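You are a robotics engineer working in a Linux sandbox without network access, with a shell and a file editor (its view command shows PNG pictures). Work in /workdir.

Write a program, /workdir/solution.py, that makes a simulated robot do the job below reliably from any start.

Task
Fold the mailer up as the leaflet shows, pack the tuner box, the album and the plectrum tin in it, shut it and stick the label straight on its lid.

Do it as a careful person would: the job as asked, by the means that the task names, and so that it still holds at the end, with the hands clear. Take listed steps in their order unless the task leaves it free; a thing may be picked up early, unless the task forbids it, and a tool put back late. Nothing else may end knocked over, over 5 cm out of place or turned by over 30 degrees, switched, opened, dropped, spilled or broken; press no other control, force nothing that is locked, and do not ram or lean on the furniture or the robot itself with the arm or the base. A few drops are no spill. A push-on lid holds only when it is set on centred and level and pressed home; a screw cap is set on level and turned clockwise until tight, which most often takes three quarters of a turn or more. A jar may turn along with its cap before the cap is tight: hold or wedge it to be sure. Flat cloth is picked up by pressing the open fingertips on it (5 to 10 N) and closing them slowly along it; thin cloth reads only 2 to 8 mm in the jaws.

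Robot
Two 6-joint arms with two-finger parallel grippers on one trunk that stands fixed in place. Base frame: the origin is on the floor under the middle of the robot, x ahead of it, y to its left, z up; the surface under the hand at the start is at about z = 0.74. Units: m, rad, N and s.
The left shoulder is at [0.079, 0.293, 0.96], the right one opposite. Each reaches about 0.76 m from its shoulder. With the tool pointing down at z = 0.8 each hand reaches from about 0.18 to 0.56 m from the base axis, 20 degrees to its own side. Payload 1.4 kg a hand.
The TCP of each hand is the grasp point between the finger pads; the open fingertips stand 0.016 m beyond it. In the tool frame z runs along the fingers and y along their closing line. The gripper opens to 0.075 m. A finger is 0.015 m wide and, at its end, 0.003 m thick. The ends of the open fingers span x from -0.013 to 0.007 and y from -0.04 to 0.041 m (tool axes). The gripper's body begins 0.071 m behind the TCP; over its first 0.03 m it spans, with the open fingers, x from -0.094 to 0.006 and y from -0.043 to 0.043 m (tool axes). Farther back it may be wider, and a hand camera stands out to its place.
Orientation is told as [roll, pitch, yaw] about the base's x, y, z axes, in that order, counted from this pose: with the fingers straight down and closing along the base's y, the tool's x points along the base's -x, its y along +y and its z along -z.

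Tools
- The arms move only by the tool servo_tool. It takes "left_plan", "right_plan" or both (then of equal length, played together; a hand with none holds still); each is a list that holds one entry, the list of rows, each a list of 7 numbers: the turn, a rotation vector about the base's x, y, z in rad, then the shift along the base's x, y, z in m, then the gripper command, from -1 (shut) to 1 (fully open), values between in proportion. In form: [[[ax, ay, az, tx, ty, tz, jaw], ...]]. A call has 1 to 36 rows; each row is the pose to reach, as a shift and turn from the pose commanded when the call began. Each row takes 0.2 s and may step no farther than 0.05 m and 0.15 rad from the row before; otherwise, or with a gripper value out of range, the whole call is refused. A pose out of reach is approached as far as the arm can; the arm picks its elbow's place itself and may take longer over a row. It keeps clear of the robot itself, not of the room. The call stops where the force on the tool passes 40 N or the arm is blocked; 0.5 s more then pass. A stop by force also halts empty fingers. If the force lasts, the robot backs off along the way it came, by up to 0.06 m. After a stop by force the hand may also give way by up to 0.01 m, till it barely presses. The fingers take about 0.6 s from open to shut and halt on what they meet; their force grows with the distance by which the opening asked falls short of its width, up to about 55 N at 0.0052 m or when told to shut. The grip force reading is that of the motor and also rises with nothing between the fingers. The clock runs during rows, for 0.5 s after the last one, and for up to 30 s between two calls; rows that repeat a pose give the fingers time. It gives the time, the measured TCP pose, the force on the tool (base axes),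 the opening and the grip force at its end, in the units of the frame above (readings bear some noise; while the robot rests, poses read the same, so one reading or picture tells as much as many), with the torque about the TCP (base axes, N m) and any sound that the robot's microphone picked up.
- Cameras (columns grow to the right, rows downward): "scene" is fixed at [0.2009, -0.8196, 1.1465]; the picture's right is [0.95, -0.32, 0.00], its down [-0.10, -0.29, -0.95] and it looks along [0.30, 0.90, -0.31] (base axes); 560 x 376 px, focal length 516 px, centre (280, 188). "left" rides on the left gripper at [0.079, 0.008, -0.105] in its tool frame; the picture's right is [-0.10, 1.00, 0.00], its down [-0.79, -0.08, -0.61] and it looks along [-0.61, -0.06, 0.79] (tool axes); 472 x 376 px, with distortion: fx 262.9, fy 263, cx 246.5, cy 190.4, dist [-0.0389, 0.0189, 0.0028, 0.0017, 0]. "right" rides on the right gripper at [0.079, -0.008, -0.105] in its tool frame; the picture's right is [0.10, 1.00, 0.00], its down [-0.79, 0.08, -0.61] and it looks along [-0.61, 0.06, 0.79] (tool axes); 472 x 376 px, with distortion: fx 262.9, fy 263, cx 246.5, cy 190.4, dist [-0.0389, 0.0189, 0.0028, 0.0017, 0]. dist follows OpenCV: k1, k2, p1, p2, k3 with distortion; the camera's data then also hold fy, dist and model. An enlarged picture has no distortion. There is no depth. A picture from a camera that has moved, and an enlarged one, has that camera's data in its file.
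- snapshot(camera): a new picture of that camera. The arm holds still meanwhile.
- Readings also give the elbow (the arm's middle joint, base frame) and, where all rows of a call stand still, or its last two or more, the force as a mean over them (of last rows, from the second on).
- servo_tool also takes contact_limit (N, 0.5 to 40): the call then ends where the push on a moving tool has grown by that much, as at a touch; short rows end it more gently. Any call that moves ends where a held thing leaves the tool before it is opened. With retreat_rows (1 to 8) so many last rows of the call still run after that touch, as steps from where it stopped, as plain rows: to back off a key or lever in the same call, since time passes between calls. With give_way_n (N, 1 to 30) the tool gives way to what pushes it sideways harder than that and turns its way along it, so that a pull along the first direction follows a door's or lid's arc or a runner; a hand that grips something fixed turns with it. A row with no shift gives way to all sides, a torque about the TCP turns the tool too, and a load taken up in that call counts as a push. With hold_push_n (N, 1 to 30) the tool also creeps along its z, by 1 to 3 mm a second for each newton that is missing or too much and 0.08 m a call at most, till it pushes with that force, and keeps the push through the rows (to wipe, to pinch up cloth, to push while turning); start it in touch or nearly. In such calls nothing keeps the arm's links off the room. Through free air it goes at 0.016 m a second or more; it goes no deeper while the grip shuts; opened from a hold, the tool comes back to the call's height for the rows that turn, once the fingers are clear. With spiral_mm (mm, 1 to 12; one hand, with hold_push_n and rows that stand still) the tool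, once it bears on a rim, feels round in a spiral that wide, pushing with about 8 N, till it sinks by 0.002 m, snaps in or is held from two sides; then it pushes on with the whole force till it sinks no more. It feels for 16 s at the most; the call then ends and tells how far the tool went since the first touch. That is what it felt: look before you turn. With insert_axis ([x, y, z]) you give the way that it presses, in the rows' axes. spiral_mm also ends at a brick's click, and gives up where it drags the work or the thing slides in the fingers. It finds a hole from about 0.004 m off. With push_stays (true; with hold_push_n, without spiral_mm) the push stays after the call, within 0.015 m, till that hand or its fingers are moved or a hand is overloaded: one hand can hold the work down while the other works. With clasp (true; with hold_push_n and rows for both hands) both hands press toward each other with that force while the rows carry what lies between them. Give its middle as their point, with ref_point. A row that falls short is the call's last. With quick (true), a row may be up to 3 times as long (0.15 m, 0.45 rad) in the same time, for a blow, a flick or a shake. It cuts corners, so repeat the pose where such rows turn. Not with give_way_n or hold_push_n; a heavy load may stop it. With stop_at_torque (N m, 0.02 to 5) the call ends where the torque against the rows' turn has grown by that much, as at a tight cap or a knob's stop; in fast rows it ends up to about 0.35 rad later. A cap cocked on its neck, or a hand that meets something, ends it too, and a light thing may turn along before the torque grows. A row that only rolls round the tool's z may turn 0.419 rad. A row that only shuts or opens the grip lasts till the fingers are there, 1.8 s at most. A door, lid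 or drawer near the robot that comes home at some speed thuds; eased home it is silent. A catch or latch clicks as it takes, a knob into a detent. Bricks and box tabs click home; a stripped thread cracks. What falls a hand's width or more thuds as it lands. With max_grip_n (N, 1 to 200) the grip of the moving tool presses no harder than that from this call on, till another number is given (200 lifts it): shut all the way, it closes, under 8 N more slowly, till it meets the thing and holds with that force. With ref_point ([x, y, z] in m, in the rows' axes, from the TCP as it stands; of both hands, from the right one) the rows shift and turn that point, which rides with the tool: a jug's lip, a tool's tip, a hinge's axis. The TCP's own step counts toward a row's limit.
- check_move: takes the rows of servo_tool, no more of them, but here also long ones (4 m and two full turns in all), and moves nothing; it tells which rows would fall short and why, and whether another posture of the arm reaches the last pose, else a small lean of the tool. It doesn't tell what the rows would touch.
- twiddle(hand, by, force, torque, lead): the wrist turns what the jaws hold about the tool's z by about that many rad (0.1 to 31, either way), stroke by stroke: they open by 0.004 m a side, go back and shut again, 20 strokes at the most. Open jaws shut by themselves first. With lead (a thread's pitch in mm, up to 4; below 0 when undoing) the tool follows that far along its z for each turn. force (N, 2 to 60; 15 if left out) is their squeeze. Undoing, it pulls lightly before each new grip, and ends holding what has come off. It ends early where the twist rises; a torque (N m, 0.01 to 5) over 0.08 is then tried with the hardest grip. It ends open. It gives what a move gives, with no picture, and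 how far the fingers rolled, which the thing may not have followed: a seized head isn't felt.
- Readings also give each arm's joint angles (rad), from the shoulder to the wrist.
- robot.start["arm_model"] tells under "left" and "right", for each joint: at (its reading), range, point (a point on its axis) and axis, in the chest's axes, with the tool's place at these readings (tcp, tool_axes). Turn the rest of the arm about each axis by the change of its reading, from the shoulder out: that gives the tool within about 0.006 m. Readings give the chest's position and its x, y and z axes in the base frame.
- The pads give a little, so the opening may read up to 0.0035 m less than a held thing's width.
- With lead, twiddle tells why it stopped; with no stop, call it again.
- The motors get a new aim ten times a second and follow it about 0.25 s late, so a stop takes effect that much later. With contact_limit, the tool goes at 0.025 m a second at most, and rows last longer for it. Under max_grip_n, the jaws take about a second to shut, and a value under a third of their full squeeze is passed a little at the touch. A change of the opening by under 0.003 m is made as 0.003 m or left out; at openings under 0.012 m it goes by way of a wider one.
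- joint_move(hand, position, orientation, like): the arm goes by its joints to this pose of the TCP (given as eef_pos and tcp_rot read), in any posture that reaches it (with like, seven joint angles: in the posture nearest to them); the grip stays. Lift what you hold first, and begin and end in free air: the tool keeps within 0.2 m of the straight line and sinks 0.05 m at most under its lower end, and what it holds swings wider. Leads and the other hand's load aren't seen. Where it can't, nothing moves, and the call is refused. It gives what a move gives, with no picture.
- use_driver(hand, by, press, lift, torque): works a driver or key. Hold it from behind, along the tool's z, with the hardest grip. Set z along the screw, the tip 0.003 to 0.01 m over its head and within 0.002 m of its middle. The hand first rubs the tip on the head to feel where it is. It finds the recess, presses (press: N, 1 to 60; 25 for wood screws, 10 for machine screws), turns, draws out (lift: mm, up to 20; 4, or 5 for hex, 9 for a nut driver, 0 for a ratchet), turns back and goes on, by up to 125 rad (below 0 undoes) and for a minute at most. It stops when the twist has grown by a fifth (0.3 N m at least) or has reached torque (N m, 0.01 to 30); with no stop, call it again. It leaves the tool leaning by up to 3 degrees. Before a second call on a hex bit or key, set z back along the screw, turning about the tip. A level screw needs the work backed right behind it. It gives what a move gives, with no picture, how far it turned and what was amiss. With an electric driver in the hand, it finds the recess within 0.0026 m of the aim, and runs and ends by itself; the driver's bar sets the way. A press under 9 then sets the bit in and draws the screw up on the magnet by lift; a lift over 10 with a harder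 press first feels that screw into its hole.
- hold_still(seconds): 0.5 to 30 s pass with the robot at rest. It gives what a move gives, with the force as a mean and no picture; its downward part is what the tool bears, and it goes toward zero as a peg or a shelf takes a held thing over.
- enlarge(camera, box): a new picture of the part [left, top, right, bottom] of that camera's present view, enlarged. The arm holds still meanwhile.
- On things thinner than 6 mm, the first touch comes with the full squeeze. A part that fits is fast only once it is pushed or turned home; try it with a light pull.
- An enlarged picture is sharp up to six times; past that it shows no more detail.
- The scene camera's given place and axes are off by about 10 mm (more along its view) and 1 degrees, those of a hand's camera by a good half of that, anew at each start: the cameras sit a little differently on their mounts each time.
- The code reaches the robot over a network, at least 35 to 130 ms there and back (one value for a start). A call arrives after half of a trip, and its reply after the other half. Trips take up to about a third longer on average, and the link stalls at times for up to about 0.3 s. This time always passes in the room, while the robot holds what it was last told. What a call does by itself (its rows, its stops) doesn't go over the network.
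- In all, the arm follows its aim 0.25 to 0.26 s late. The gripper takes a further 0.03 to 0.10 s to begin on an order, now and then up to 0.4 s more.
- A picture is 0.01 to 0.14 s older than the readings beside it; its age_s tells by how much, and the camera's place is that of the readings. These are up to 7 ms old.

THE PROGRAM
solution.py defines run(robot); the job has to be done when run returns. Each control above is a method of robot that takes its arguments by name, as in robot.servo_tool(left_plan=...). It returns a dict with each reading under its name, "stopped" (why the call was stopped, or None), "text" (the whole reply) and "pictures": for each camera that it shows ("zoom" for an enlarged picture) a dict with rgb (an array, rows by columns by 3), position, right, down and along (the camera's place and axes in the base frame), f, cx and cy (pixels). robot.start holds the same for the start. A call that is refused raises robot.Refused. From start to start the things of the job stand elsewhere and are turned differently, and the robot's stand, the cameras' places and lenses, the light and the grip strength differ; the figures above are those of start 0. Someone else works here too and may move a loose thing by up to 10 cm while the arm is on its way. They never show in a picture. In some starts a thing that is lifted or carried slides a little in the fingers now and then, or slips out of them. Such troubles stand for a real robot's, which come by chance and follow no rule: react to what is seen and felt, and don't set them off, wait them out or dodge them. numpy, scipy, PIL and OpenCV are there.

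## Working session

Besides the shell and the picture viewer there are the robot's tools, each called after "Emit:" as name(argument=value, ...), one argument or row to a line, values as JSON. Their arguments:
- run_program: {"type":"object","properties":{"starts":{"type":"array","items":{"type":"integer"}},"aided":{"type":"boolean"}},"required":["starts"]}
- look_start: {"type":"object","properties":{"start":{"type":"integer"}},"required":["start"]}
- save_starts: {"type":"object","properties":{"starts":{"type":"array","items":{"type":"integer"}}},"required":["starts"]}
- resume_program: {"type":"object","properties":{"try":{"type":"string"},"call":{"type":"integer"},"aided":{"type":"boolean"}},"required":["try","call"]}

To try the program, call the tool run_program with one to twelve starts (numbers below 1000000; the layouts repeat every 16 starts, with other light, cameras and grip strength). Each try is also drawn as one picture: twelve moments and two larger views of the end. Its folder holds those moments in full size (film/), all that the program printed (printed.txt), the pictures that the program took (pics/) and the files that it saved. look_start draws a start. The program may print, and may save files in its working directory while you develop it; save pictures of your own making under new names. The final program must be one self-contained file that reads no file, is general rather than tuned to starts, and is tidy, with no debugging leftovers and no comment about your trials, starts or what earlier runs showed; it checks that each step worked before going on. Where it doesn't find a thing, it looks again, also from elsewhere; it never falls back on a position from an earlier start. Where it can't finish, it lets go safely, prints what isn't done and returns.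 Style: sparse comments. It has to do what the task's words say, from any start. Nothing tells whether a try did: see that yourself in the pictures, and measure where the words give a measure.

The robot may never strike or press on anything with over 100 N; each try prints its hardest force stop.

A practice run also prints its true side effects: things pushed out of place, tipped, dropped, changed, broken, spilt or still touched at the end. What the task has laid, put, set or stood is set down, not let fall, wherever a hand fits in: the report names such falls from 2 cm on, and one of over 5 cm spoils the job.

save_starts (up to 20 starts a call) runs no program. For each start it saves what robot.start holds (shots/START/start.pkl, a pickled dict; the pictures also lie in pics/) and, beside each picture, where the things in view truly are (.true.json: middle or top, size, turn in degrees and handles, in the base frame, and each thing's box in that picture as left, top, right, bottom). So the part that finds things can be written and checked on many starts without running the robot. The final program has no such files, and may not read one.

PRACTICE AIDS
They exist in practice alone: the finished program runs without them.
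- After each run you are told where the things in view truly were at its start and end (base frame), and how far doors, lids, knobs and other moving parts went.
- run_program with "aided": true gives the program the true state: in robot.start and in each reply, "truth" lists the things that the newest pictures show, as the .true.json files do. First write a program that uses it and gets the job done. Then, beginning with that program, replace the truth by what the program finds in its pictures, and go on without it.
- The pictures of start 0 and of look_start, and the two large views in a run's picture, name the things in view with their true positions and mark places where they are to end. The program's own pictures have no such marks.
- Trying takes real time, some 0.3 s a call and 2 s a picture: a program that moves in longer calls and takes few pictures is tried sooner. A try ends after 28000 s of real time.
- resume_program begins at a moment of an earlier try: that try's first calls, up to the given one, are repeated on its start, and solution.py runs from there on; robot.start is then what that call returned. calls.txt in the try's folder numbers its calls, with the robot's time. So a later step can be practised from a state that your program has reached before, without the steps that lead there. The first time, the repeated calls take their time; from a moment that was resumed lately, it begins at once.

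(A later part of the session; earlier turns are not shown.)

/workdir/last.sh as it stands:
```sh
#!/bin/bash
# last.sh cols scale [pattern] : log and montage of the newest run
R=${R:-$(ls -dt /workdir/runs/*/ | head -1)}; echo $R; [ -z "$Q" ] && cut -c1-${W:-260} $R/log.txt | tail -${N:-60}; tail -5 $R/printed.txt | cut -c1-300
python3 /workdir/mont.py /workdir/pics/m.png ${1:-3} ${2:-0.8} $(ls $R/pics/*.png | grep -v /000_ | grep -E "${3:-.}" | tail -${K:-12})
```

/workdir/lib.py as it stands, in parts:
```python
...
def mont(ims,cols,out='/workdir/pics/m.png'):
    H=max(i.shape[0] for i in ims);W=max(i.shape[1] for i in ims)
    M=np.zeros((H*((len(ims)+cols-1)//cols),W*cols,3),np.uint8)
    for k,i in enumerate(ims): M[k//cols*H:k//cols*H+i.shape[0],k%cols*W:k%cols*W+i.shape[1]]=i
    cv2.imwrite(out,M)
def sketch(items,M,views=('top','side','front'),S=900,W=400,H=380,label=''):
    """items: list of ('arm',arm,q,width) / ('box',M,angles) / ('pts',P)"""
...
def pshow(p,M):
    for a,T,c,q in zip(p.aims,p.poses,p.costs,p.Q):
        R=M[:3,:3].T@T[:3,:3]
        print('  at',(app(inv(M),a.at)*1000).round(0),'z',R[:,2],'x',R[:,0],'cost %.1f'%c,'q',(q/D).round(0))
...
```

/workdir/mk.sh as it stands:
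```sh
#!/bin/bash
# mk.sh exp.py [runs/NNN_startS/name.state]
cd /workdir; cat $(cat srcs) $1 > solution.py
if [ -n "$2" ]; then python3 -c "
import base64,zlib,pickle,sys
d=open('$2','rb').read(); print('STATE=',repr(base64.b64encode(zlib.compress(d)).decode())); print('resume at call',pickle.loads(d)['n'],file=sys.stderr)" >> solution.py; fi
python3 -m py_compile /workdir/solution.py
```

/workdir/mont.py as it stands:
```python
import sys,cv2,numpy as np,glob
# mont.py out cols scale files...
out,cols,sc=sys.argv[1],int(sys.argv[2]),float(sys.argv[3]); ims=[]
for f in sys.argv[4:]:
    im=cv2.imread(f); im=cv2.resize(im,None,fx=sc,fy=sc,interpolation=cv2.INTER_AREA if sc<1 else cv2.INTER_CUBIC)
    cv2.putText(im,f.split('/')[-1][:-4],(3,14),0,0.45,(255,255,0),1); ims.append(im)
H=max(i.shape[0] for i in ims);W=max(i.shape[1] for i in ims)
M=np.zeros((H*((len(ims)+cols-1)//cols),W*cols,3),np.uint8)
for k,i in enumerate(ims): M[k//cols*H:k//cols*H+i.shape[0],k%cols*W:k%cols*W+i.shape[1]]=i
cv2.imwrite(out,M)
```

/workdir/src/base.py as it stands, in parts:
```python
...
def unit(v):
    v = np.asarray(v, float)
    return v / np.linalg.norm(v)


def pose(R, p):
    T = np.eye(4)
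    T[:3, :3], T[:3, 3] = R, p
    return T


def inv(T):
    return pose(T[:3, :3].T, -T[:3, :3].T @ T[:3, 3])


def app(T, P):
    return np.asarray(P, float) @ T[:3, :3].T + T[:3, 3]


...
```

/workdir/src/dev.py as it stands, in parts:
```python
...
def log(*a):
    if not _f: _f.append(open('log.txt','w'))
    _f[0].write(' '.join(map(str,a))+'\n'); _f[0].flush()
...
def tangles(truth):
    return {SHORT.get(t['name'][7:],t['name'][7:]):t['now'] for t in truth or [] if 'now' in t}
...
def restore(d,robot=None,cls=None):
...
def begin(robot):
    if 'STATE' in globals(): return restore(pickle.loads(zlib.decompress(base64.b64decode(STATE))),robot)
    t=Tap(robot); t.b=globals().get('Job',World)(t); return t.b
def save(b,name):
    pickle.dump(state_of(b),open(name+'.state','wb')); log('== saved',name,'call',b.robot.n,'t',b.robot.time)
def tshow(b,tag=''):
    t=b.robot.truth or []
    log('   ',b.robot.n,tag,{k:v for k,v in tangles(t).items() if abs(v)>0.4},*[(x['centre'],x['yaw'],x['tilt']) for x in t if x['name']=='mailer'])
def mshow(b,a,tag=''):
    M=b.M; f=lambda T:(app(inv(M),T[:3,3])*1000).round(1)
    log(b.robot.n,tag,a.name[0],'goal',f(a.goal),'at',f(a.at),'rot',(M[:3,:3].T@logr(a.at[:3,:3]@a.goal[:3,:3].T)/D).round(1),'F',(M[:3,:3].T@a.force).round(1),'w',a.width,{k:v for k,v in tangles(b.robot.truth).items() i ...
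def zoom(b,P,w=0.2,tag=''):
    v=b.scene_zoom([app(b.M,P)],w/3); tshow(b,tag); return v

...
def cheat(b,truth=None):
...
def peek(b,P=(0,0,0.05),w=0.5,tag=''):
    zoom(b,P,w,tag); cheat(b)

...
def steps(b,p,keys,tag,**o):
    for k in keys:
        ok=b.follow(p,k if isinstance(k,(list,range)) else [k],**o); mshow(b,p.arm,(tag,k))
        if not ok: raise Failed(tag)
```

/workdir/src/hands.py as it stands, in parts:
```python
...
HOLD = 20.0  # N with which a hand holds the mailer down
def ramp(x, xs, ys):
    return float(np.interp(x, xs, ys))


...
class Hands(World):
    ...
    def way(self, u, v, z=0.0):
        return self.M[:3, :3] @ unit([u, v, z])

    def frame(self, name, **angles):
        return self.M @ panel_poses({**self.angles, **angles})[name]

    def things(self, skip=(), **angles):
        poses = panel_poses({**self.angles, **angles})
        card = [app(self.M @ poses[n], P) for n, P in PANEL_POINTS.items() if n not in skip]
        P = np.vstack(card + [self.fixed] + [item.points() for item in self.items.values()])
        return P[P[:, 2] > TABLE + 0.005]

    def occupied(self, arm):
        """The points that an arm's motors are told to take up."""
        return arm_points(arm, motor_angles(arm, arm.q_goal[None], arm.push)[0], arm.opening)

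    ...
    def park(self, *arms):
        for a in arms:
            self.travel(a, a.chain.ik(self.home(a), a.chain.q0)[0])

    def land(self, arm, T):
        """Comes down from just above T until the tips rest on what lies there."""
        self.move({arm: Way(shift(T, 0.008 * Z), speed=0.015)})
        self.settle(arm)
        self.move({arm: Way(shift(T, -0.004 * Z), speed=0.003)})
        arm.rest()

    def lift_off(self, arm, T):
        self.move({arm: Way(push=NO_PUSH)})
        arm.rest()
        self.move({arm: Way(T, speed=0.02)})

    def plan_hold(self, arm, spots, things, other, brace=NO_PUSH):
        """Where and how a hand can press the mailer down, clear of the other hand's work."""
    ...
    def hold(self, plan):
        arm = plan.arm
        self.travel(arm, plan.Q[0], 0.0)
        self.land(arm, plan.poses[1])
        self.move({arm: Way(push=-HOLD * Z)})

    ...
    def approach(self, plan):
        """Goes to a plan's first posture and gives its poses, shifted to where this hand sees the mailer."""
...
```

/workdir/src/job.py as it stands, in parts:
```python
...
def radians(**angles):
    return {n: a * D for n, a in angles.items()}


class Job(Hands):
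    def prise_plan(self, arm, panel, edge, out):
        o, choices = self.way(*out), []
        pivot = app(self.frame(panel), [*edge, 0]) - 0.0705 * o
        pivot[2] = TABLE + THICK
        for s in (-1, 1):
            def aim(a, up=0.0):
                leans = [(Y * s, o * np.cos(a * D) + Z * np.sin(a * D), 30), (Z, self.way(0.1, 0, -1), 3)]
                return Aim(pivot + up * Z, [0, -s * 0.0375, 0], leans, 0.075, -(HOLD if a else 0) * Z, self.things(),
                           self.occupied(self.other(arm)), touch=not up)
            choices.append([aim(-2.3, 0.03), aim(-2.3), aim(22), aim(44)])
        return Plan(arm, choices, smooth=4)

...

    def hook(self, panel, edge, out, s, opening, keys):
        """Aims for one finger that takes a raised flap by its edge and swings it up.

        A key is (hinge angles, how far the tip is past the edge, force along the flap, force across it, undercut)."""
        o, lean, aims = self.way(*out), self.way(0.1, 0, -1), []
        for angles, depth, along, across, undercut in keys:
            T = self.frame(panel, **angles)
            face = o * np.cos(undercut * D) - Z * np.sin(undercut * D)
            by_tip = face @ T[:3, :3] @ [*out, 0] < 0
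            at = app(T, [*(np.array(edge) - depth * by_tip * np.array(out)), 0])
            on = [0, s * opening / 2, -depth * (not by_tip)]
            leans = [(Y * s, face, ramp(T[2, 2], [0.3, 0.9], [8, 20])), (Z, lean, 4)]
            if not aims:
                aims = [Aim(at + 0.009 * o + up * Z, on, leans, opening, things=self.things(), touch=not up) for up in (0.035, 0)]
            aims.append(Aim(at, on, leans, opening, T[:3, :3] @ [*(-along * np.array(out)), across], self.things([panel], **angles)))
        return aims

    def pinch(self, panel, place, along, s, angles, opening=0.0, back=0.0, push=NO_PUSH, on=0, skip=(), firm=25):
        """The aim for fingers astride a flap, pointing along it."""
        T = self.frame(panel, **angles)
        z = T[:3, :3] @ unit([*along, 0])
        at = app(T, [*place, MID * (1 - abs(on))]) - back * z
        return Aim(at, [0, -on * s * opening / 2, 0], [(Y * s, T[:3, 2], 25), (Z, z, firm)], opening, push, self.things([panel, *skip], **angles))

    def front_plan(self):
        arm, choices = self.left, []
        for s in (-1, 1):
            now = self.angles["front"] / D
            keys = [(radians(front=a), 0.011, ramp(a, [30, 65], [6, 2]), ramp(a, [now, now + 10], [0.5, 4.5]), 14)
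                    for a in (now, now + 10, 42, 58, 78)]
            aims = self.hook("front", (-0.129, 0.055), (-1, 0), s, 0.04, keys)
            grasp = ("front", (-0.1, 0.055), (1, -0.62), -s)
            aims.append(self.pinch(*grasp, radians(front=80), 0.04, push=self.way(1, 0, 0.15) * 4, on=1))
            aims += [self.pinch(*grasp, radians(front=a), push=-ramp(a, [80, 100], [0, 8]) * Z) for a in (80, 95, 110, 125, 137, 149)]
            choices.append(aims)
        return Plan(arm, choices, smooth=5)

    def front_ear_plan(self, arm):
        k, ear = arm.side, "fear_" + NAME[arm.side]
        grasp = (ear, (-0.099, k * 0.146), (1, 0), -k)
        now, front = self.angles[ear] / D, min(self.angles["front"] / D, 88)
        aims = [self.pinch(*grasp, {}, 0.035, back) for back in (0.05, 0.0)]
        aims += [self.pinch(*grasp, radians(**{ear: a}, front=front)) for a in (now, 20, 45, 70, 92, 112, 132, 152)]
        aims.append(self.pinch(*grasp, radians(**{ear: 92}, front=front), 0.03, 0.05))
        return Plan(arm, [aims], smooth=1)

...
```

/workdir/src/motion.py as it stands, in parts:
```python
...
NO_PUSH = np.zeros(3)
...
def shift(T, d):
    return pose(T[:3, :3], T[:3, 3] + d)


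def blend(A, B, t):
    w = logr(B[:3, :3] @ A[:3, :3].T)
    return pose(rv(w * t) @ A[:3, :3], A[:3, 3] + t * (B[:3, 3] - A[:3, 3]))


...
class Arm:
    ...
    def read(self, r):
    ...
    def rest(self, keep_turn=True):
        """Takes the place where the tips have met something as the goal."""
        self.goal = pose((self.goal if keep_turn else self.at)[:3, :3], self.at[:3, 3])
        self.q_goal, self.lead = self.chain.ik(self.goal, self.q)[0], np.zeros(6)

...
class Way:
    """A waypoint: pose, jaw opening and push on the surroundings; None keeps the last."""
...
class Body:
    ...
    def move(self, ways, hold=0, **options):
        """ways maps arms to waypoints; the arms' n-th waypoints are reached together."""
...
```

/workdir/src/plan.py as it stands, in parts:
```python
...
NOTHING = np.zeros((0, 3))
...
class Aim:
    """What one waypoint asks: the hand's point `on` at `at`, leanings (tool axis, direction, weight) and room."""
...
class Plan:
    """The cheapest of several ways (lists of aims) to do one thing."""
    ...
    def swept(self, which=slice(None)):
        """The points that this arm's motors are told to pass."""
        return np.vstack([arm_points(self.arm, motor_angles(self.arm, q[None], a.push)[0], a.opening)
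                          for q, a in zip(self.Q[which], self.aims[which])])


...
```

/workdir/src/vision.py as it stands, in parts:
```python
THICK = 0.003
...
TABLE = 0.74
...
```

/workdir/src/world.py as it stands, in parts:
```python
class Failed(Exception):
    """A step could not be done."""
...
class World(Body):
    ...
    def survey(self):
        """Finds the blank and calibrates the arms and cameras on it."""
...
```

View /workdir/pics/m.png

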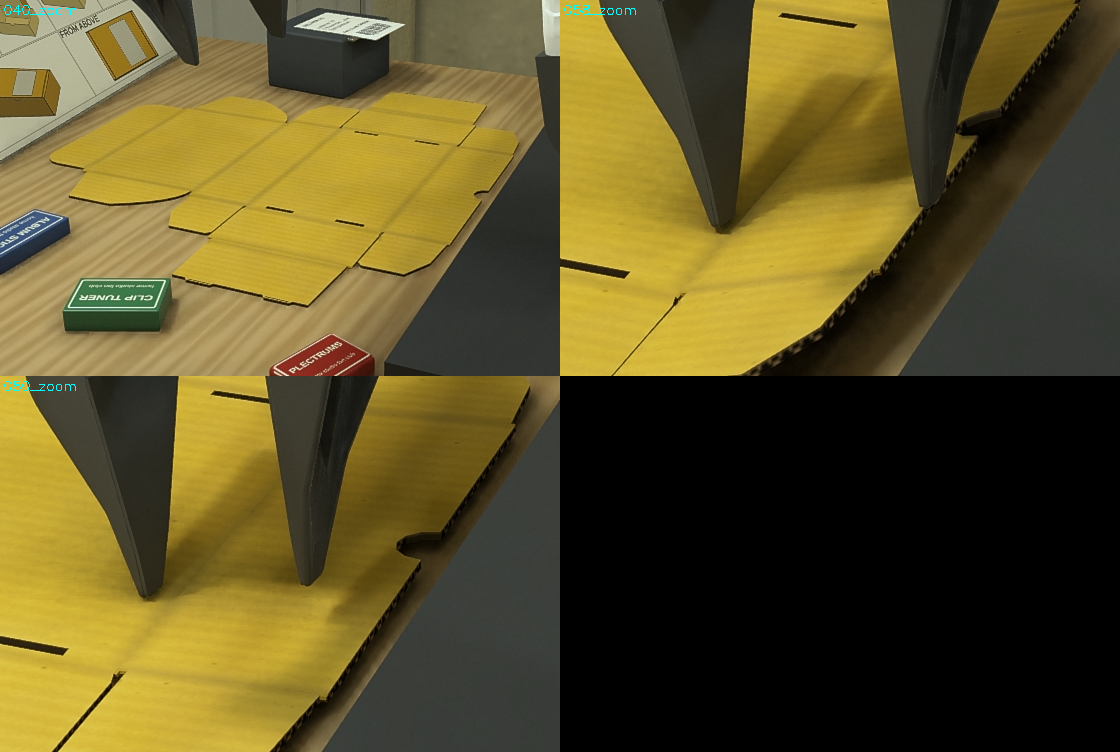

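```bash
cd /workdir; cat > exp/e23.py <<'E'
def trial(b,arm,plan,grips,down,bias,off=0.0):
    far,inward=plan.aims[0].on,b.way(1,0)
    poses=b.approach(plan); b.land(arm,shift(poses[1],off*inward)); arm.lever=0.4*far
    b.move({arm:[Way(push=-down*Z),Way(push=bias*inward-down*Z)]})
    b.move({arm:Way(opening=0.0)},hold=3,max_grip_n=grips[0]); mshow(b,arm,'shut'); arm.rest()
    on=unit(far)*arm.width/2; pivot,arm.lever=app(arm.goal,on),1.2*on
    for t in (0.3,0.5,0.6,0.7,0.8,0.9,1,1.25,1.5,1.75,2):
            k=1+(t>1); R=blend(poses[k],poses[k+1],t-(t>1))[:3,:3]
            b.move({arm:Way(pose(R,pivot-R@on))},max_grip_n=ramp(t,[0,1],grips))
            T=inv(b.M)@arm.at; w=unit(far)*arm.width/2
            log('  roll %.1f'%(np.arcsin(-(T[:3,:3]@unit(far))[2])/D),'far',(app(T,w)*1000).round(1),'near',(app(T,-w)*1000).round(1),'w',arm.width,b.reply['left_grip_force'],'F',arm.force,b.reply['left_wrist_torque'],tangles(b.robot.truth)['front'])
            if arm.width<0.055: break
    b.move({arm:Way(opening=0.075,push=NO_PUSH)},max_grip_n=200); arm.lever=np.zeros(3); arm.rest()
    b.move({arm:Way(shift(arm.goal,0.03*Z))}); cheat(b); tshow(b)
def run(robot):
    b=begin(robot); L,R=b.left,b.right
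    for grip,down,bias,off in (((12,24),26,5,0.001),((12,12),26,3.5,0.002)):
        trial(b,L,b.prise_plan(L,'front',(-0.129,0.06),(-1,0)),grip,down,bias,off)
E
./mk.sh exp/e23.py runs/023_start3/survey.state
```

```text
resume at call 31
```

Emit:
resume_program(
  try="023_start3",
  call=31,
  aided=true,
)

```text
start 3: the program ran to its end; ended at 107 s after 35 calls; force stops 0; side effects: none; picture: runs/033_start3/film.png
truly, at the start (base frame, m): mailer middle [0.364, -0.008, 0.741], turned -90.0 degrees; tuner box middle [0.432, 0.293, 0.749], turned 22.0 degrees; mailer inside top [0.368, -0.008, 0.743], turned -90.0 degrees; album middle [0.573, 0.24, 0.748], turned 86.0 degrees; plectrum tin middle [0.256, 0.31, 0.748], turned -111.0 degrees; label middle [0.484, -0.266, 0.815], turned -97.0 degrees; mailer front wall middle [0.266, -0.007, 0.741], turned to 0.0 degrees (shut 90.0, open 0.0); mailer right front ear middle [0.266, -0.142, 0.741], turned to -0.0 degrees (shut 90.0, open 0.0); mailer left inner wall middle [0.365, 0.201, 0.741], turned to 0.0 degrees (shut 90.0, open 0.0); mailer right outer wall middle [0.362, -0.148, 0.741], turned to 0.0 degrees (shut 90.0, open 0.0); mailer left wall top middle [0.365, 0.167, 0.741], turned to 0.0 degrees (shut 90.0, open 0.0); mailer right wall top middle [0.362, -0.183, 0.741], turned to 0.0 degrees (shut 90.0, open 0.0); mailer left outer wall middle [0.365, 0.132, 0.741], turned to 0.0 degrees (shut 90.0, open 0.0); mailer left front ear middle [0.268, 0.128, 0.741], turned to -0.0 degrees (shut 90.0, open 0.0); mailer right inner wall middle [0.362, -0.217, 0.741], turned to 0.0 degrees (shut 90.0, open 0.0); mailer back wall middle [0.462, -0.009, 0.741], turned to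 -0.0 degrees (shut 90.0, open 0.0)
truly, at the end (base frame, m): mailer middle [0.36, -0.009, 0.742], turned -90.0 degrees; tuner box middle [0.432, 0.293, 0.749], turned 22.0 degrees; mailer inside top [0.364, -0.009, 0.743], turned -90.0 degrees; album middle [0.573, 0.24, 0.748], turned 86.0 degrees; plectrum tin middle [0.256, 0.31, 0.748], turned -111.0 degrees; label middle [0.484, -0.266, 0.815], turned -97.0 degrees; mailer front wall middle [0.262, -0.008, 0.745], turned to 5.6 degrees (shut 90.0, open 0.0); mailer left front ear middle [0.264, 0.126, 0.744], turned to 0.0 degrees (shut 90.0, open 0.0); mailer left outer wall middle [0.36, 0.131, 0.742], turned to 0.2 degrees (shut 90.0, open 0.0); mailer left wall top middle [0.36, 0.166, 0.742], turned to -0.0 degrees (shut 90.0, open 0.0); mailer left inner wall middle [0.36, 0.201, 0.742], turned to -0.0 degrees (shut 90.0, open 0.0); mailer right front ear middle [0.263, -0.143, 0.744], turned to -0.0 degrees (shut 90.0, open 0.0); mailer back wall middle [0.458, -0.009, 0.742], turned to -0.0 degrees (shut 90.0, open 0.0); mailer left back ear middle [0.457, 0.126, 0.742], turned to 0.0 degrees (shut 90.0, open 0.0); mailer right outer wall middle [0.36, -0.149, 0.742], turned to 0.2 degrees (shut 90.0, open 0.0); mailer right inner wall middle [0.36, -0.218, 0.742], turned to -0.0 degrees (shut 90.0, open 0.0)
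truly, parts that move: mailer front wall turns from 90 (shut) to 0 (open) degrees: 0 at the start, 0 to 20.7 on the way, 5.6 at the end; mailer right front ear turns from 90 (shut) to 0 (open) degrees: -0 at the start, -0 to -0 on the way, -0 at the end; mailer left inner wall turns from 90 (shut) to 0 (open) degrees: 0 at the start, 0 to 0 on the way, -0 at the end; mailer right outer wall turns from 90 (shut) to 0 (open) degrees: 0 at the start, 0 to 0.2 on the way, 0.2 at the end; mailer left wall top turns from 90 (shut) to 0 (open) degrees: 0 at the start, 0 to 0 on the way, -0 at the end; mailer right wall top turns from 90 (shut) to 0 (open) degrees: 0 at the start, 0 to 0 on the way, 0 at the end; mailer left outer wall turns from 90 (shut) to 0 (open) degrees: 0 at the start, 0 to 0.2 on the way, 0.2 at the end; mailer left front ear turns from 90 (shut) to 0 (open) degrees: -0 at the start, -0 to -0 on the way, 0 at the end
```

```bash
cd /workdir; N=70 W=190 ./last.sh 2 1 zoom
```

```text
/workdir/runs/033_start3/
   travel left 11 0.042
   sight left 0.92 [-3.4 -2.3  2.8]
40 shut l goal [-96.7  51.9   1.1] at [-94.2  49.1   1.3] rot [-1.1 -0.7  0.6] F [-5.7  2.3 25.8] w 0.072 {}
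  roll 5.1 far [-57.5  49.4   2.5] near [-128.8   48.7    8.9] w 0.0716 13.4 F [-6.1  3.8 21.5] [0.03, -0.88, 0.09] 8.6
  roll 9.9 far [-57.7  49.5   2.1] near [-128.    48.8   14.4] w 0.0713 14.9 F [-6.   0.4 27.4] [-0.06, -1.16, 0.01] 14.0
  roll 11.8 far [-57.5  49.4   1.9] near [-127.3   48.9   16.5] w 0.0713 15.6 F [-7.7  2.2 27.3] [-0.04, -1.05, 0.06] 16.1
  roll 14.4 far [-57.5  49.3   2. ] near [-126.2   48.7   19.5] w 0.0709 16.3 F [-5.2  1.2 27.4] [-0.03, -1.01, 0.03] 18.8
  roll 16.6 far [-59.7  49.7   1.9] near [-125.6   49.1   21.5] w 0.0688 15.0 F [-6.7  1.4 26.1] [-0.02, -0.97, 0.07] 20.7
  roll 19.1 far [-62.7  49.7   1.8] near [-121.2   49.3   22. ] w 0.0619 0.0 F [-5.   1.  28.3] [-0.08, -0.45, -0.03] 6.1
  roll 20.5 far [-63.1  49.    1.7] near [-102.3   49.7   16.3] w 0.0418 0.2 F [-3.7  2.3 25.5] [-0.11, -0.36, -0.03] 4.0
    49  {'front': 4.0} ([0.362, -0.008, 0.742], -90.0, 0)
   travel left 5 0.023
   sight left 0.79 [-2.6 -2.8  0.8]
60 shut l goal [-97.5  54.3  -0.3] at [-94.9  50.7   1. ] rot [-1.1 -0.7 -0.1] F [-4.6  1.8 25.2] w 0.0698 {'front': 3.9}
  roll 5.2 far [-60.   49.8   2.1] near [-129.2   49.4    8.3] w 0.0695 7.1 F [-4.3  0.4 27.7] [-0.05, -1.13, 0.05] 11.0
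  roll 9.5 far [-59.8  50.1   1.9] near [-128.    49.8   13.4] w 0.0691 14.6 F [-4.   1.6 28.4] [-0.09, -1.12, 0.11] 15.5
  roll 12.0 far [-59.8  50.2   1.8] near [-123.8   49.9   15.4] w 0.0655 0.0 F [-4.5  1.4 27.3] [-0.07, -0.8, 0.0] 5.6
  roll 13.2 far [-60.9  49.4   1.7] near [-110.4   49.9   13.3] w 0.0508 0.2 F [-3.4  2.  26.8] [-0.04, -0.41, 0.03] 5.6
    66  {'front': 5.6} ([0.36, -0.009, 0.742], -90.0, 0)
```

```bash
cd /workdir
python3 - <<'E'
s=open('src/job.py').read()
a=s.index('    def prise_plan'); b=s.index('    def hook(self')
new='''    def prise_plan(self, arm, panel, edge, out, roll=44, lean=(0.1, 0), other=None):
        o, choices = self.way(*out), []
        pivot = app(self.frame(panel), [*edge, 0]) - 0.0705 * o
        pivot[2] = TABLE + THICK
        other = self.occupied(self.other(arm)) if other is None else other
        for s in (-1, 1):
            def aim(a, up=0.0):
                leans = [(Y * s, o * np.cos(a * D) + Z * np.sin(a * D), 30), (Z, self.way(*lean, -1), 3)]
                return Aim(pivot + up * Z, [0, -s * 0.0375, 0], leans, 0.075, -(0 if up else HOLD) * Z, self.things(), other, touch=not up)
            choices.append([aim(-2.3, 0.03), aim(-2.3), aim(roll / 2), aim(roll)])
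        return Plan(arm, choices, smooth=4)

    def take_edge(self, plan):
        """Stands one finger beyond a flat flap's crease and squeezes the other on its edge."""
        arm, far, offset = plan.arm, plan.aims[0].on, 0.0
        inward = unit(plan.poses[1][:3, :3] @ far * [1, 1, 0])
        for _ in range(4):
            self.land(arm, shift(self.approach(plan)[1], offset * inward))
            arm.lever = 0.4 * far
            self.move({arm: [Way(push=-HOLD * Z), Way(push=2.5 * inward - HOLD * Z)]}); mshow(self, arm, 'down')
            self.move({arm: Way(opening=0.0)}, hold=3, max_grip_n=10); mshow(self, arm, 'shut')
            if arm.width > 0.063:
                arm.rest()
                return
            offset += 0.003 if arm.width > 0.052 else -0.003
            self.leave_edge(arm)
        raise Failed("a flap's edge was not caught")

    def roll_edge(self, plan):
        """Rolls the hand about the standing finger, which lifts the edge."""
        arm, poses = plan.arm, plan.poses
        on = unit(plan.aims[0].on) * arm.width / 2
        pivot, arm.lever = app(arm.goal, on), 1.2 * on
        turns = [blend(poses[k], poses[k + 1], t)[:3, :3] for k in (1, 2) for t in (0.5, 1)]
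        return [Way(pose(R, pivot - R @ on)) for R in turns]

    def leave_edge(self, arm):
        self.move({arm: Way(opening=0.075, push=NO_PUSH)}, max_grip_n=200)
        arm.lever = np.zeros(3)
        arm.rest()
        self.move({arm: Way(shift(arm.goal, 0.03 * Z))})

    def prise(self, arm, panel, edge, out):
        """Gives a flat flap a first bend, so that a finger fits under it."""
        plan = self.prise_plan(arm, panel, edge, out)
        for _ in range(3):
            self.take_edge(plan)
            self.move({arm: self.roll_edge(plan)}, hold=3); mshow(self, arm, 'roll')
            held = arm.width > 0.052
            self.leave_edge(arm)
            if held:
                self.angles[panel] = 17 * D
                return
        raise Failed("a flap could not be lifted")

'''
s=s[:a]+new+s[b:]
s=s.replace('def hook(self, panel, edge, out, s, opening, keys):','def hook(self, panel, edge, out, s, opening, keys, lean=(0.1, 0), other=NOTHING):')
s=s.replace('o, lean, aims = self.way(*out), self.way(0.1, 0, -1), []','o, lean, aims = self.way(*out), self.way(*lean, -1), []')
s=s.replace('things=self.things(), touch=not up) for up in (0.035, 0)]','things=self.things(), other=other, touch=not up) for up in (0.035, 0)]')
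s=s.replace('across], self.things([panel], **angles)))','across], self.things([panel], **angles), other))')
s=s.replace('on=0, skip=(), firm=25):','on=0, skip=(), firm=25, other=NOTHING):')
s=s.replace('push, self.things([panel, *skip], **angles))','push, self.things([panel, *skip], **angles), other)')
a=s.index('    def front_plan'); b=s.index('    def front_ear_plan')
s=s[:a]+'''    def front_plan(self, other):
        arm, choices, v = self.left, [], 0.04
        for s in (-1, 1):
            keys = [(radians(front=a), ramp(a, [10, 20], [0.008, 0.011]), ramp(a, [20, 60], [4.5, 1]), ramp(a, [10, 20], [2, 4.5]), 14)
                    for a in (10, 20, 32, 46, 60, 74)]
            aims = self.hook("front", (-0.129, v), (-1, 0), s, 0.04, keys, (0.1, -0.4), other)
            grasp = ("front", (-0.1, v), (1, -0.62), -s)
            aims.append(self.pinch(*grasp, radians(front=78), 0.04, push=self.way(1, 0, 0.15) * 4, on=1, other=other))
            aims.append(self.pinch(*grasp, radians(front=78), other=other))
            aims += [self.pinch(*grasp, radians(front=a), push=-8 * Z) for a in (95, 110, 125, 137, 149)]
            choices.append(aims)
        return Plan(arm, choices, smooth=5)

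'''+s[b:]
open('src/job.py','w').write(s)
E
cat > t.py <<'E'
from lay import *
b=restore(pickle.load(open('runs/023_start3/survey.state','rb')))
for v,l in ((-0.085,0.35),(-0.075,0.45)):
    q=b.prise_plan(b.right,'front',(-0.129,v),(-1,0),8,(0,l)); pshow(q,b.M)
    p=b.front_plan(q.swept(slice(1,4))); pshow(p,b.M); print()
mont(sketch([('box',b.M,{'front':20*D}),('arm',b.left,p.Q[3],0.04),('arm',b.right,q.Q[3],0.075)],b.M)+sketch([('box',b.M,{'front':78*D}),('arm',b.left,p.Q[9],0.0),('arm',b.right,q.Q[3],0.075)],b.M),3)
E
python3 t.py
```

```text
  at [-59. -85.  33.] z [ 0.04  0.19 -0.98] x [ 0.01 -0.98 -0.19] cost 0.2 q [ 50.  17. 133.  21.  85. -39.]
  at [-59. -85.   3.] z [ 0.02  0.14 -0.99] x [ 0.   -0.99 -0.14] cost 1.0 q [ 50.  25. 131.  18.  86. -39.]
  at [-59. -85.   3.] z [-0.07  0.21 -0.98] x [-0.02 -0.98 -0.21] cost 0.2 q [ 46.  24. 130.  19.  79. -42.]
  at [-59. -85.   3.] z [-0.13  0.26 -0.96] x [-0.04 -0.97 -0.26] cost 0.2 q [ 43.  24. 129.  21.  74. -44.]
  at [-137.   40.   46.] z [ 0.13 -0.72 -0.69] x [ 0.06  0.7  -0.72] cost 32.2 q [ 49.   9. 158. -29.  68. -34.]
  at [-137.   40.   11.] z [ 0.1  -0.69 -0.71] x [ 0.06  0.72 -0.69] cost 18.0 q [ 49.  20. 156. -36.  67. -35.]
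  at [-128.   40.   11.] z [ 0.2  -0.7  -0.69] x [ 0.08  0.71 -0.7 ] cost 75.9 q [ 50.  21. 160. -45.  72. -34.]
  at [-126.   40.   21.] z [ 0.22 -0.75 -0.63] x [ 0.2   0.66 -0.72] cost 158.1 q [ 50.  21. 163. -53.  71. -38.]
  at [-120.   40.   33.] z [ 0.15 -0.81 -0.57] x [ 0.22  0.59 -0.78] cost 115.6 q [ 44.  20. 163. -52.  61. -42.]
  at [-111.   40.   45.] z [ 0.1  -0.85 -0.52] x [ 0.21  0.53 -0.82] cost 78.7 q [ 39.  19. 161. -49.  53. -43.]
  at [-99.  40.  55.] z [ 0.1  -0.86 -0.5 ] x [ 0.13  0.51 -0.85] cost 54.8 q [ 36.  18. 158. -45.  50. -40.]
  at [-85.  40.  61.] z [ 0.12 -0.84 -0.53] x [ 0.1   0.55 -0.83] cost 29.8 q [ 36.  15. 154. -37.  52. -40.]
  at [-75.  40.  34.] z [ 0.17 -0.64 -0.75] x [ 0.12  0.77 -0.63] cost 46.4 q [ 42.  15. 146. -17.  68. -45.]
  at [-73.  40.  34.] z [ 0.14 -0.61 -0.78] x [ 0.12  0.79 -0.6 ] cost 19.6 q [ 45.  14. 146. -14.  70. -44.]
  at [-64.  40.  35.] z [-0.07 -0.53 -0.84] x [-0.04  0.85 -0.53] cost 0.0 q [ 41.  22. 128.  11.  63. -44.]
  at [-55.  40.  33.] z [-0.29 -0.52 -0.8 ] x [-0.18  0.85 -0.49] cost 0.0 q [ 35.  34. 111.  32.  53. -48.]
  at [-47.  40.  29.] z [-0.49 -0.53 -0.7 ] x [-0.3   0.85 -0.43] cost 0.0 q [ 31.  48.  92.  52.  46. -54.]
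  at [-42.  40.  24.] z [-0.62 -0.53 -0.58] x [-0.39  0.85 -0.36] cost 0.0 q [ 29.  61.  74.  71.  41. -60.]
  at [-38.  40.  19.] z [-0.69 -0.56 -0.46] x [-0.48  0.83 -0.29] cost 2.3 q [ 27.  74.  58.  87.  36. -65.]

  at [-58. -75.  33.] z [ 0.04  0.23 -0.97] x [ 0.01 -0.97 -0.23] cost 0.4 q [ 50.  17. 133.  19.  83. -39.]
  at [-58. -75.   3.] z [ 0.01  0.17 -0.99] x [ 0.   -0.99 -0.17] cost 1.6 q [ 51.  25. 130.  17.  84. -39.]
  at [-58. -75.   3.] z [-0.07  0.25 -0.96] x [-0.02 -0.97 -0.25] cost 0.3 q [ 46.  24. 131.  17.  77. -41.]
  at [-58. -75.   3.] z [-0.13  0.31 -0.94] x [-0.04 -0.95 -0.3 ] cost 0.3 q [ 43.  24. 130.  19.  72. -44.]
  at [-137.   40.   46.] z [ 0.14 -0.74 -0.66] x [ 0.05  0.67 -0.74] cost 50.3 q [ 48.  10. 160. -33.  66. -33.]
  at [-137.   40.   11.] z [ 0.1  -0.71 -0.7 ] x [ 0.07  0.71 -0.7 ] cost 31.8 q [ 48.  21. 157. -37.  66. -35.]
  at [-128.   40.   11.] z [ 0.21 -0.71 -0.68] x [ 0.08  0.7  -0.71] cost 113.9 q [ 50.  22. 161. -47.  72. -33.]
  at [-126.   40.   21.] z [ 0.22 -0.76 -0.61] x [ 0.21  0.65 -0.73] cost 210.2 q [ 49.  21. 164. -55.  70. -39.]
  at [-120.   40.   33.] z [ 0.15 -0.82 -0.56] x [ 0.24  0.58 -0.78] cost 157.2 q [ 44.  21. 163. -54.  60. -42.]
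  at [-111.   40.   45.] z [ 0.09 -0.86 -0.51] x [ 0.24  0.52 -0.82] cost 113.6 q [ 38.  19. 161. -50.  52. -45.]
  at [-99.  40.  55.] z [ 0.01 -0.89 -0.45] x [ 0.33  0.43 -0.84] cost 77.0 q [ 34.  20. 158. -45.  42. -54.]
  at [-85.  40.  61.] z [ 0.11 -0.85 -0.51] x [ 0.13  0.52 -0.84] cost 48.4 q [ 35.  16. 155. -38.  50. -42.]
  at [-75.  40.  34.] z [ 0.16 -0.66 -0.73] x [ 0.12  0.75 -0.65] cost 71.2 q [ 41.  15. 147. -19.  66. -45.]
  at [-73.  40.  34.] z [ 0.13 -0.62 -0.77] x [ 0.12  0.78 -0.61] cost 37.1 q [ 45.  14. 147. -15.  69. -44.]
  at [-64.  40.  35.] z [-0.07 -0.53 -0.84] x [-0.04  0.85 -0.53] cost 0.0 q [ 41.  22. 128.  11.  63. -44.]
  at [-55.  40.  33.] z [-0.29 -0.52 -0.8 ] x [-0.18  0.85 -0.49] cost 0.0 q [ 35.  34. 111.  32.  53. -48.]
  at [-47.  40.  29.] z [-0.49 -0.53 -0.7 ] x [-0.3   0.85 -0.43] cost 0.0 q [ 31.  48.  92.  52.  46. -54.]
  at [-42.  40.  24.] z [-0.62 -0.53 -0.58] x [-0.39  0.85 -0.36] cost 0.0 q [ 29.  61.  74.  71.  41. -60.]
  at [-38.  40.  19.] z [-0.69 -0.56 -0.46] x [-0.48  0.83 -0.29] cost 2.3 q [ 27.  74.  58.  87.  36. -65.]
```

```bash
cd /workdir; python3 - <<'E'
s=open('src/job.py').read()
a=s.index('    def front_plan'); b=s.index('    def front_ear_plan')
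s=s[:a]+'''    def front_plan(self):
        arm, choices, v = self.left, [], 0.05
        now = self.angles["front"] / D
        for s in (-1, 1):
            keys = [(radians(front=a), ramp(a, [now, 32], [0.0625 * np.sin(now * D) + 0.001, 0.011]), ramp(a, [25, 60], [6.5, 1]), ramp(a, [now, 20], [0.5, 4.5]), 16)
                    for a in (now, 12, 20, 32, 46, 60, 74)]
            aims = self.hook("front", (-0.129, v), (-1, 0), s, 0.04, keys)
            grasp = ("front", (-0.1, v), (1, -0.62), -s)
            aims.append(self.pinch(*grasp, radians(front=78), 0.04, push=self.way(1, 0, 0.15) * 4, on=1))
            aims.append(self.pinch(*grasp, radians(front=78)))
            aims += [self.pinch(*grasp, radians(front=a), push=-8 * Z) for a in (95, 110, 125, 137, 149)]
            choices.append(aims)
        return Plan(arm, choices, smooth=5)

'''+s[b:]
open('src/job.py','w').write(s)
E
cat > exp/e22.py <<'E'
def run(robot):
    b=begin(robot); L,R=b.left,b.right
    q=b.prise_plan(L,'front',(-0.129,0.06),(-1,0),22)
    for k in range(2):
        b.take_edge(q); b.move({L:b.roll_edge(q)},hold=3); mshow(b,L,'roll'); b.leave_edge(L); cheat(b); tshow(b)
    p=b.front_plan(); log(np.round(p.costs))
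    h=b.plan_hold(R,[(0.03,-0.02)],b.things(front=90*D),p.swept(slice(0,11)),b.way(-1,0)*5); log(p.cost,h.cost)
    P=b.approach(p); b.hold(h); save(b,'held')
    b.land(L,P[1]); mshow(b,L,'land')
    T=shift(P[2],b.way(1,0)*0.002); T[2,3]=L.at[2,3]-0.002
    b.move({L:Way(T,speed=0.004)}); mshow(b,L,'in'); zoom(b,(-0.12,0.05,0.01),0.08)
    steps(b,p,[2,3,4,5,[6,7],8],'hook',speed=0.006); peek(b); assert b.angles['front']>0.8
    steps(b,p,[9,10],'grasp'); b.move({L:Way()},hold=3); peek(b)
    b.lift_off(R,h.poses[0]); b.park(R)
    steps(b,p,[11,12,13,14,15],'over',speed=0.005); peek(b,(-0.05,0,0.03),0.4); save(b,'over')
    b.robot.hold_still(seconds=10); tshow(b)
    steps(b,p,[[14,13,12],11],'back',speed=0.008)
    b.move({L:Way(opening=0.035,push=NO_PUSH)},hold=3); b.move({L:Way(shift(L.goal,-0.06*L.goal[:3,2]))}); peek(b); save(b,'front'); assert b.angles['front']>1
    p=b.front_ear_plan(L)
    h=b.plan_hold(R,[(0.045,-0.03),(0.045,-0.06),(0.045,-0.09)],b.things(),p.swept(),b.way(0,1)*2); log(np.round(p.costs),h.cost,h.choice)
    b.approach(p); b.hold(h)
    steps(b,p,[1,2],'grasp'); b.move({L:Way()},hold=3); peek(b)
    steps(b,p,[[3,4],[5,6],[7,8],9],'roll'); peek(b,(-0.05,0.05,0.03),0.4)
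    b.robot.hold_still(seconds=3)
    steps(b,p,[[8,7,6]],'roll'); b.move({L:Way(opening=0.03)},hold=3); steps(b,p,[10],'off',speed=0.02); peek(b); save(b,'fear')
E
./mk.sh exp/e22.py runs/023_start3/survey.state
```

```text
resume at call 31
```

Emit:
resume_program(
  try="023_start3",
  call=31,
  aided=true,
)

```text
start 3: the program crashed; ended at 207 s after 92 calls; force stops 0; side effects: ml box is still touched; ml box left front ear is still touched; picture: runs/034_start3/film.png
truly, at the start (base frame, m): mailer middle [0.364, -0.008, 0.741], turned -90.0 degrees; tuner box middle [0.432, 0.293, 0.749], turned 22.0 degrees; mailer inside top [0.368, -0.008, 0.743], turned -90.0 degrees; album middle [0.573, 0.24, 0.748], turned 86.0 degrees; plectrum tin middle [0.256, 0.31, 0.748], turned -111.0 degrees; label middle [0.484, -0.266, 0.815], turned -97.0 degrees; mailer front wall middle [0.266, -0.007, 0.741], turned to 0.0 degrees (shut 90.0, open 0.0); mailer right front ear middle [0.266, -0.142, 0.741], turned to -0.0 degrees (shut 90.0, open 0.0); mailer left inner wall middle [0.365, 0.201, 0.741], turned to 0.0 degrees (shut 90.0, open 0.0); mailer right outer wall middle [0.362, -0.148, 0.741], turned to 0.0 degrees (shut 90.0, open 0.0); mailer left wall top middle [0.365, 0.167, 0.741], turned to 0.0 degrees (shut 90.0, open 0.0); mailer right wall top middle [0.362, -0.183, 0.741], turned to 0.0 degrees (shut 90.0, open 0.0); mailer left outer wall middle [0.365, 0.132, 0.741], turned to 0.0 degrees (shut 90.0, open 0.0); mailer left front ear middle [0.268, 0.128, 0.741], turned to -0.0 degrees (shut 90.0, open 0.0); mailer right inner wall middle [0.362, -0.217, 0.741], turned to 0.0 degrees (shut 90.0, open 0.0); mailer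 back wall middle [0.462, -0.009, 0.741], turned to -0.0 degrees (shut 90.0, open 0.0)
truly, at the end (base frame, m): mailer middle [0.347, -0.006, 0.741], turned -90.0 degrees; tuner box middle [0.432, 0.293, 0.749], turned 22.0 degrees; mailer inside top [0.351, -0.006, 0.743], turned -90.0 degrees; album middle [0.573, 0.24, 0.748], turned 86.0 degrees; plectrum tin middle [0.256, 0.31, 0.748], turned -111.0 degrees; label middle [0.484, -0.266, 0.815], turned -97.0 degrees; mailer left front ear middle [0.292, 0.073, 0.773], turned to 149.9 degrees (shut 90.0, open 0.0); mailer back wall middle [0.446, -0.006, 0.741], turned to 0.0 degrees (shut 90.0, open 0.0); mailer front wall middle [0.277, -0.006, 0.773], turned to 83.5 degrees (shut 90.0, open 0.0); mailer left outer wall middle [0.347, 0.134, 0.742], turned to 0.2 degrees (shut 90.0, open 0.0); mailer right back ear middle [0.444, -0.141, 0.742], turned to 0.1 degrees (shut 90.0, open 0.0); mailer right outer wall middle [0.347, -0.146, 0.742], turned to 0.1 degrees (shut 90.0, open 0.0); mailer left wall top middle [0.347, 0.169, 0.742], turned to -0.0 degrees (shut 90.0, open 0.0); mailer right wall top middle [0.347, -0.181, 0.742], turned to 0.0 degrees (shut 90.0, open 0.0); mailer right front ear middle [0.277, -0.141, 0.771], turned to -0.9 degrees (shut 90.0, open 0.0); mailer lid middle [0.542, -0.006, 0.742], turned to -0.0 degrees (shut 90.0, open 0.0)
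truly, parts that move: mailer front wall turns from 90 (shut) to 0 (open) degrees: 0 at the start, 0 to 142.5 on the way, 83.5 at the end; mailer right front ear turns from 90 (shut) to 0 (open) degrees: -0 at the start, -13.3 to -0 on the way, -0.9 at the end; mailer left inner wall turns from 90 (shut) to 0 (open) degrees: 0 at the start, 0 to 0 on the way, -0 at the end; mailer right outer wall turns from 90 (shut) to 0 (open) degrees: 0 at the start, -0.3 to 0.1 on the way, 0.1 at the end; mailer left wall top turns from 90 (shut) to 0 (open) degrees: 0 at the start, 0 to 0 on the way, -0 at the end; mailer right wall top turns from 90 (shut) to 0 (open) degrees: 0 at the start, 0 to 0 on the way, 0 at the end; mailer left outer wall turns from 90 (shut) to 0 (open) degrees: 0 at the start, 0 to 0.5 on the way, 0.2 at the end; mailer left front ear turns from 90 (shut) to 0 (open) degrees: -0 at the start, -13.3 to 153.7 on the way, 149.9 at the end
Traceback (most recent call last):
  File "solution.py", line 1322, in run
    steps(b,p,[[8,7,6]],'roll'); b.move({L:Way(opening=0.03)},hold=3); steps(b,p,[10],'off',speed=0.02); peek(b); save(b,'fear')
    ~~~~~^^^^^^^^^^^^^^^^^^^^^^
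  File "solution.py", line 1297, in steps
    if not ok: raise Failed(tag)
               ^^^^^^^^^^^^^^^^^
<run_path>.Failed: roll
```

```bash
cd /workdir; N=70 W=190 ./last.sh 3 0.8 zoom
```

```text
/workdir/runs/034_start3/
   travel left 11 0.042
   sight left 0.84 [-3.3 -1.9  1.1]
41 down l goal [-101.2   59.2   -0.6] at [-100.4   56.9    0.4] rot [-0.5 -0.2  0.5] F [-1.  -1.2 19.5] w 0.0749 {}
42 shut l goal [-101.2   59.2   -0.6] at [-99.2  56.9   0.4] rot [-0.5 -0.5  0.4] F [-2.   0.1 20.7] w 0.0648 {}
43 roll l goal [-97.   56.8  13.2] at [-89.7  56.6   9.1] rot [ 0.4 -1.2 -0.4] F [-1.7  1.4 19.3] w 0.0472 {'front': 1.5}
    45  {'front': 1.5} ([0.361, -0.008, 0.742], -90.0, 0)
   travel left 5 0.039
   sight left 0.78 [-3.4 -2.9  1.4]
54 down l goal [-99.   58.6  -0.5] at [-97.6  56.6   0.5] rot [-0.5 -0.1  0.6] F [-1.6 -0.8 19. ] w 0.0745 {'front': 1.5}
55 shut l goal [-99.   58.6  -0.5] at [-96.5  56.7   0.4] rot [-0.6 -0.3  0.6] F [-1.7 -0.9 20.9] w 0.0688 {'front': 1.5}
56 roll l goal [-94.2  56.6  14. ] at [-94.1  57.4  12.6] rot [ 0.8 -0.3 -0. ] F [-4.3 -0.6 20.4] w 0.0655 {'front': 25.0}
    58  {'front': 6.4} ([0.359, -0.008, 0.742], -90.0, 0)
[15. 14.  2.  1.  1.  1.  1.  1.  2.  0.  1.  0.  0.  0.  0.  2.]
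82.93703798054807 2.3068132952623666
   travel left 5 0.016
  !! call 59 left hand out of reach, approached as far as the arm can: row 8 (row 8: the arm would meet the robot's body; short by 0.004 m and 0.035 rad)
   sight left 0.87 [-2.7 -4.1  2.8]
   travel right 11 0.06
== saved held call 67 t 116.2
72 land l goal [-120.5   49.5    1.9] at [-120.5   49.5    1.9] rot [ 0.2  0.2 -0.1] F [ 0.  -0.5  2.6] w 0.0396 {'front': 4.7}
73 in l goal [-108.1   47.2   -0.1] at [-117.3   50.6    3.1] rot [0.3 2.2 0.1] F [-1.1 -3.   3.2] w 0.0396 {'front': 5.4}
    74  {'front': 5.4} ([0.359, -0.008, 0.741], -90.0, 0)
75 ('hook', 2) l goal [-110.1   47.2    6.6] at [-109.3   52.7    5.8] rot [ 1.1 -0.4 -0.3] F [-4.6 -2.9 -1.5] w 0.04 {'front': 5.5}
76 ('hook', 3) l goal [-109.    46.5   12.6] at [-108.8   53.4   12. ] rot [ 1.5 -0.2  0.5] F [-5.5 -1.9 -0.8] w 0.04 {'front': 10.7}
77 ('hook', 4) l goal [-106.6   46.    20.3] at [-107.    53.6   20.5] rot [ 1.9 -0.4 -0. ] F [-6.9 -2.  -2. ] w 0.0403 {'front': 18.4}
78 ('hook', 5) l goal [-100.7   45.4   30.8] at [-104.1   53.6   27. ] rot [1.8 0.4 0.1] F [-5.7 -2.4 -1.6] w 0.04 {'front': 24.6}
79 ('hook', [6, 7]) l goal [-79.6  43.5  52.4] at [-86.7  53.8  49.6] rot [2.2 1.  0.2] F [-5.  -1.8 -0.3] w 0.04 {'front': 51.3}
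80 ('hook', 8) l goal [-65.9  42.   58.9] at [-67.9  50.8  56.6] rot [ 2.  -0.   0.4] F [-2.8 -0.8 -0.5] w 0.04 {'front': 70.7}
    81  {'front': 70.9} ([0.359, -0.008, 0.741], -90.0, 0)
82 ('grasp', 9) l goal [-58.   45.9  40.9] at [-60.   47.9  41.6] rot [0.7 0.3 0.4] F [-6.2  1.6  8.1] w 0.04 {'front': 76.0}
83 ('grasp', 10) l goal [-76.   45.9  37.1] at [-75.5  45.   38.6] rot [-0.8  0.6  0.7] F [ 1.7  0.7 -0.3] w 0.0025 {'front': 79.0}
    85  {'front': 78.8} ([0.359, -0.008, 0.741], -90.0, 0)
   travel right 11 0.071
89 ('over', 11) l goal [-66.2  45.9  37.6] at [-61.5  40.5  39.1] rot [-0.4 -1.5 -0. ] F [-1.5 -1.   8.5] w 0.0025 {'front': 92.1}
90 ('over', 12) l goal [-57.7  45.9  35.7] at [-50.6  40.9  36.5] rot [-0.4 -2.1  0.1] F [-0.6 -1.7  9.8] w 0.0025 {'front': 107.0}
91 ('over', 13) l goal [-49.9  45.9  31.7] at [-40.1  41.2  31.5] rot [-0.1 -2.4  0.4] F [-0.7 -1.6  9.4] w 0.0025 {'front': 121.9}
92 ('over', 14) l goal [-44.7  45.9  27.1] at [-33.   41.7  25.9] rot [-0.3 -2.8  0.7] F [ 0.3 -1.8  9.8] w 0.0025 {'front': 133.8}
93 ('over', 15) l goal [-40.6  45.9  21.5] at [-30.2  41.3  22.3] rot [-0.7 -4.1 -1. ] F [-2.5 -0.8 11.6] w 0.0029 {'front': 140.3, 'fear_l': -4.5, 'fear_r': -4.4}
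    94  {'front': 140.3, 'fear_l': -5.2, 'fear_r': -5.2} ([0.365, -0.011, 0.742], -90.0, 0)
== saved over call 94 t 148.4
    95  {'front': 142.5, 'fear_l': -13.3, 'outer_l': 0.5, 'fear_r': -13.3} ([0.365, -0.01, 0.742], -90.0, 0)
96 ('back', [14, 13, 12]) l goal [-63.7  48.9  35.7] at [-67.2  50.3  35.9] rot [-0.9  1.3  0.2] F [1.8 0.9 7. ] w 0.0025 {'front': 111.5, 'fear_l': -0.9, 'fear_r': -1.0}
97 ('back', 11) l goal [-72.2  48.9  37.6] at [-77.8  50.5  39.3] rot [-1.   1.7 -0.1] F [0.8 1.1 7.1] w 0.0025 {'front': 96.4, 'fear_l': -0.9, 'fear_r': -1.0}
    100  {'fear_l': -0.9, 'front': 84.7, 'fear_r': -1.0} ([0.35, -0.005, 0.742], -91.0, 0)
== saved front call 100 t 165.4
[3. 3. 3. 0. 0. 0. 0. 0. 0. 0. 0.] 2.092715573594976 0
   travel left 14 0.023
   sight left 0.78 [-2.5 -1.9  5. ]
   travel right 11 0.07
113 ('grasp', 1) l goal [-72.5 144.1  38.8] at [-77.4 146.7  34.4] rot [0.5 1.2 0.4] F [0.2 1.2 1.1] w 0.0346 {'fear_l': -0.9, 'front': 84.7, 'fear_r': -0.9}
114 ('grasp', 2) l goal [-72.5 144.1  38.8] at [-70.1 145.9  34.7] rot [ 0.4 -0.5  1.1] F [0.6 1.8 5.6] w 0.0022 {'fear_l': 1.5, 'front': 84.5, 'fear_r': -0.9}
    116  {'fear_l': 1.5, 'front': 84.5, 'fear_r': -0.9} ([0.35, -0.005, 0.741], -91.0, 0)
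117 ('roll', [3, 4]) l goal [-43.  132.   41.6] at [-47.2 130.6  36.5] rot [-0.3  1.   1. ] F [-2.1 -0.4 -3.2] w 0.0022 {'fear_l': 46.4, 'front': 84.7}
118 ('roll', [5, 6]) l goal [-31.1 101.6  42.7] at [-34.9 100.1  37.9] rot [-0.2  0.7  2. ] F [-3.3  0.  -2.7] w 0.0022 {'fear_l': 92.4, 'front': 84.2}
119 ('roll', [7, 8]) l goal [-41.6  75.6  41.7] at [-45.2  73.5  38. ] rot [-0.2  0.1  2.2] F [-2.  -2.  -2.6] w 0.0022 {'fear_l': 132.3, 'front': 83.3, 'fear_r': -0.9}
120 ('roll', 9) l goal [-52.7  66.8  40.7] at [-55.3  63.6  36.9] rot [-0.2 -0.1  1.9] F [-0.8 -3.4  0.3] w 0.0022 {'fear_l': 152.5, 'front': 83.4, 'fear_r': -0.9}
    121  {'fear_l': 153.0, 'front': 83.4, 'fear_r': -0.9} ([0.347, -0.006, 0.741], -90.0, 0)
  !! call 123 left hand out of reach, approached as far as the arm can: row 2 (row 2: the arm would meet the other arm; short by 0.002 m and 0.052 rad)
123 ('roll', [8, 7, 6]) l goal [-49.5  67.6  36.3] at [-49.5  67.6  36.3] rot [0. 0. 0.] F [-1.9 -2.   1.1] w 0.0022 {'fear_l': 150.1, 'front': 83.5, 'fear_r': -0.9}
    ~~~~~^^^^^^^^^^^^^^^^^^^^^^
  File "solution.py", line 1297, in steps
    if not ok: raise Failed(tag)
               ^^^^^^^^^^^^^^^^^
<run_path>.Failed: roll
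```

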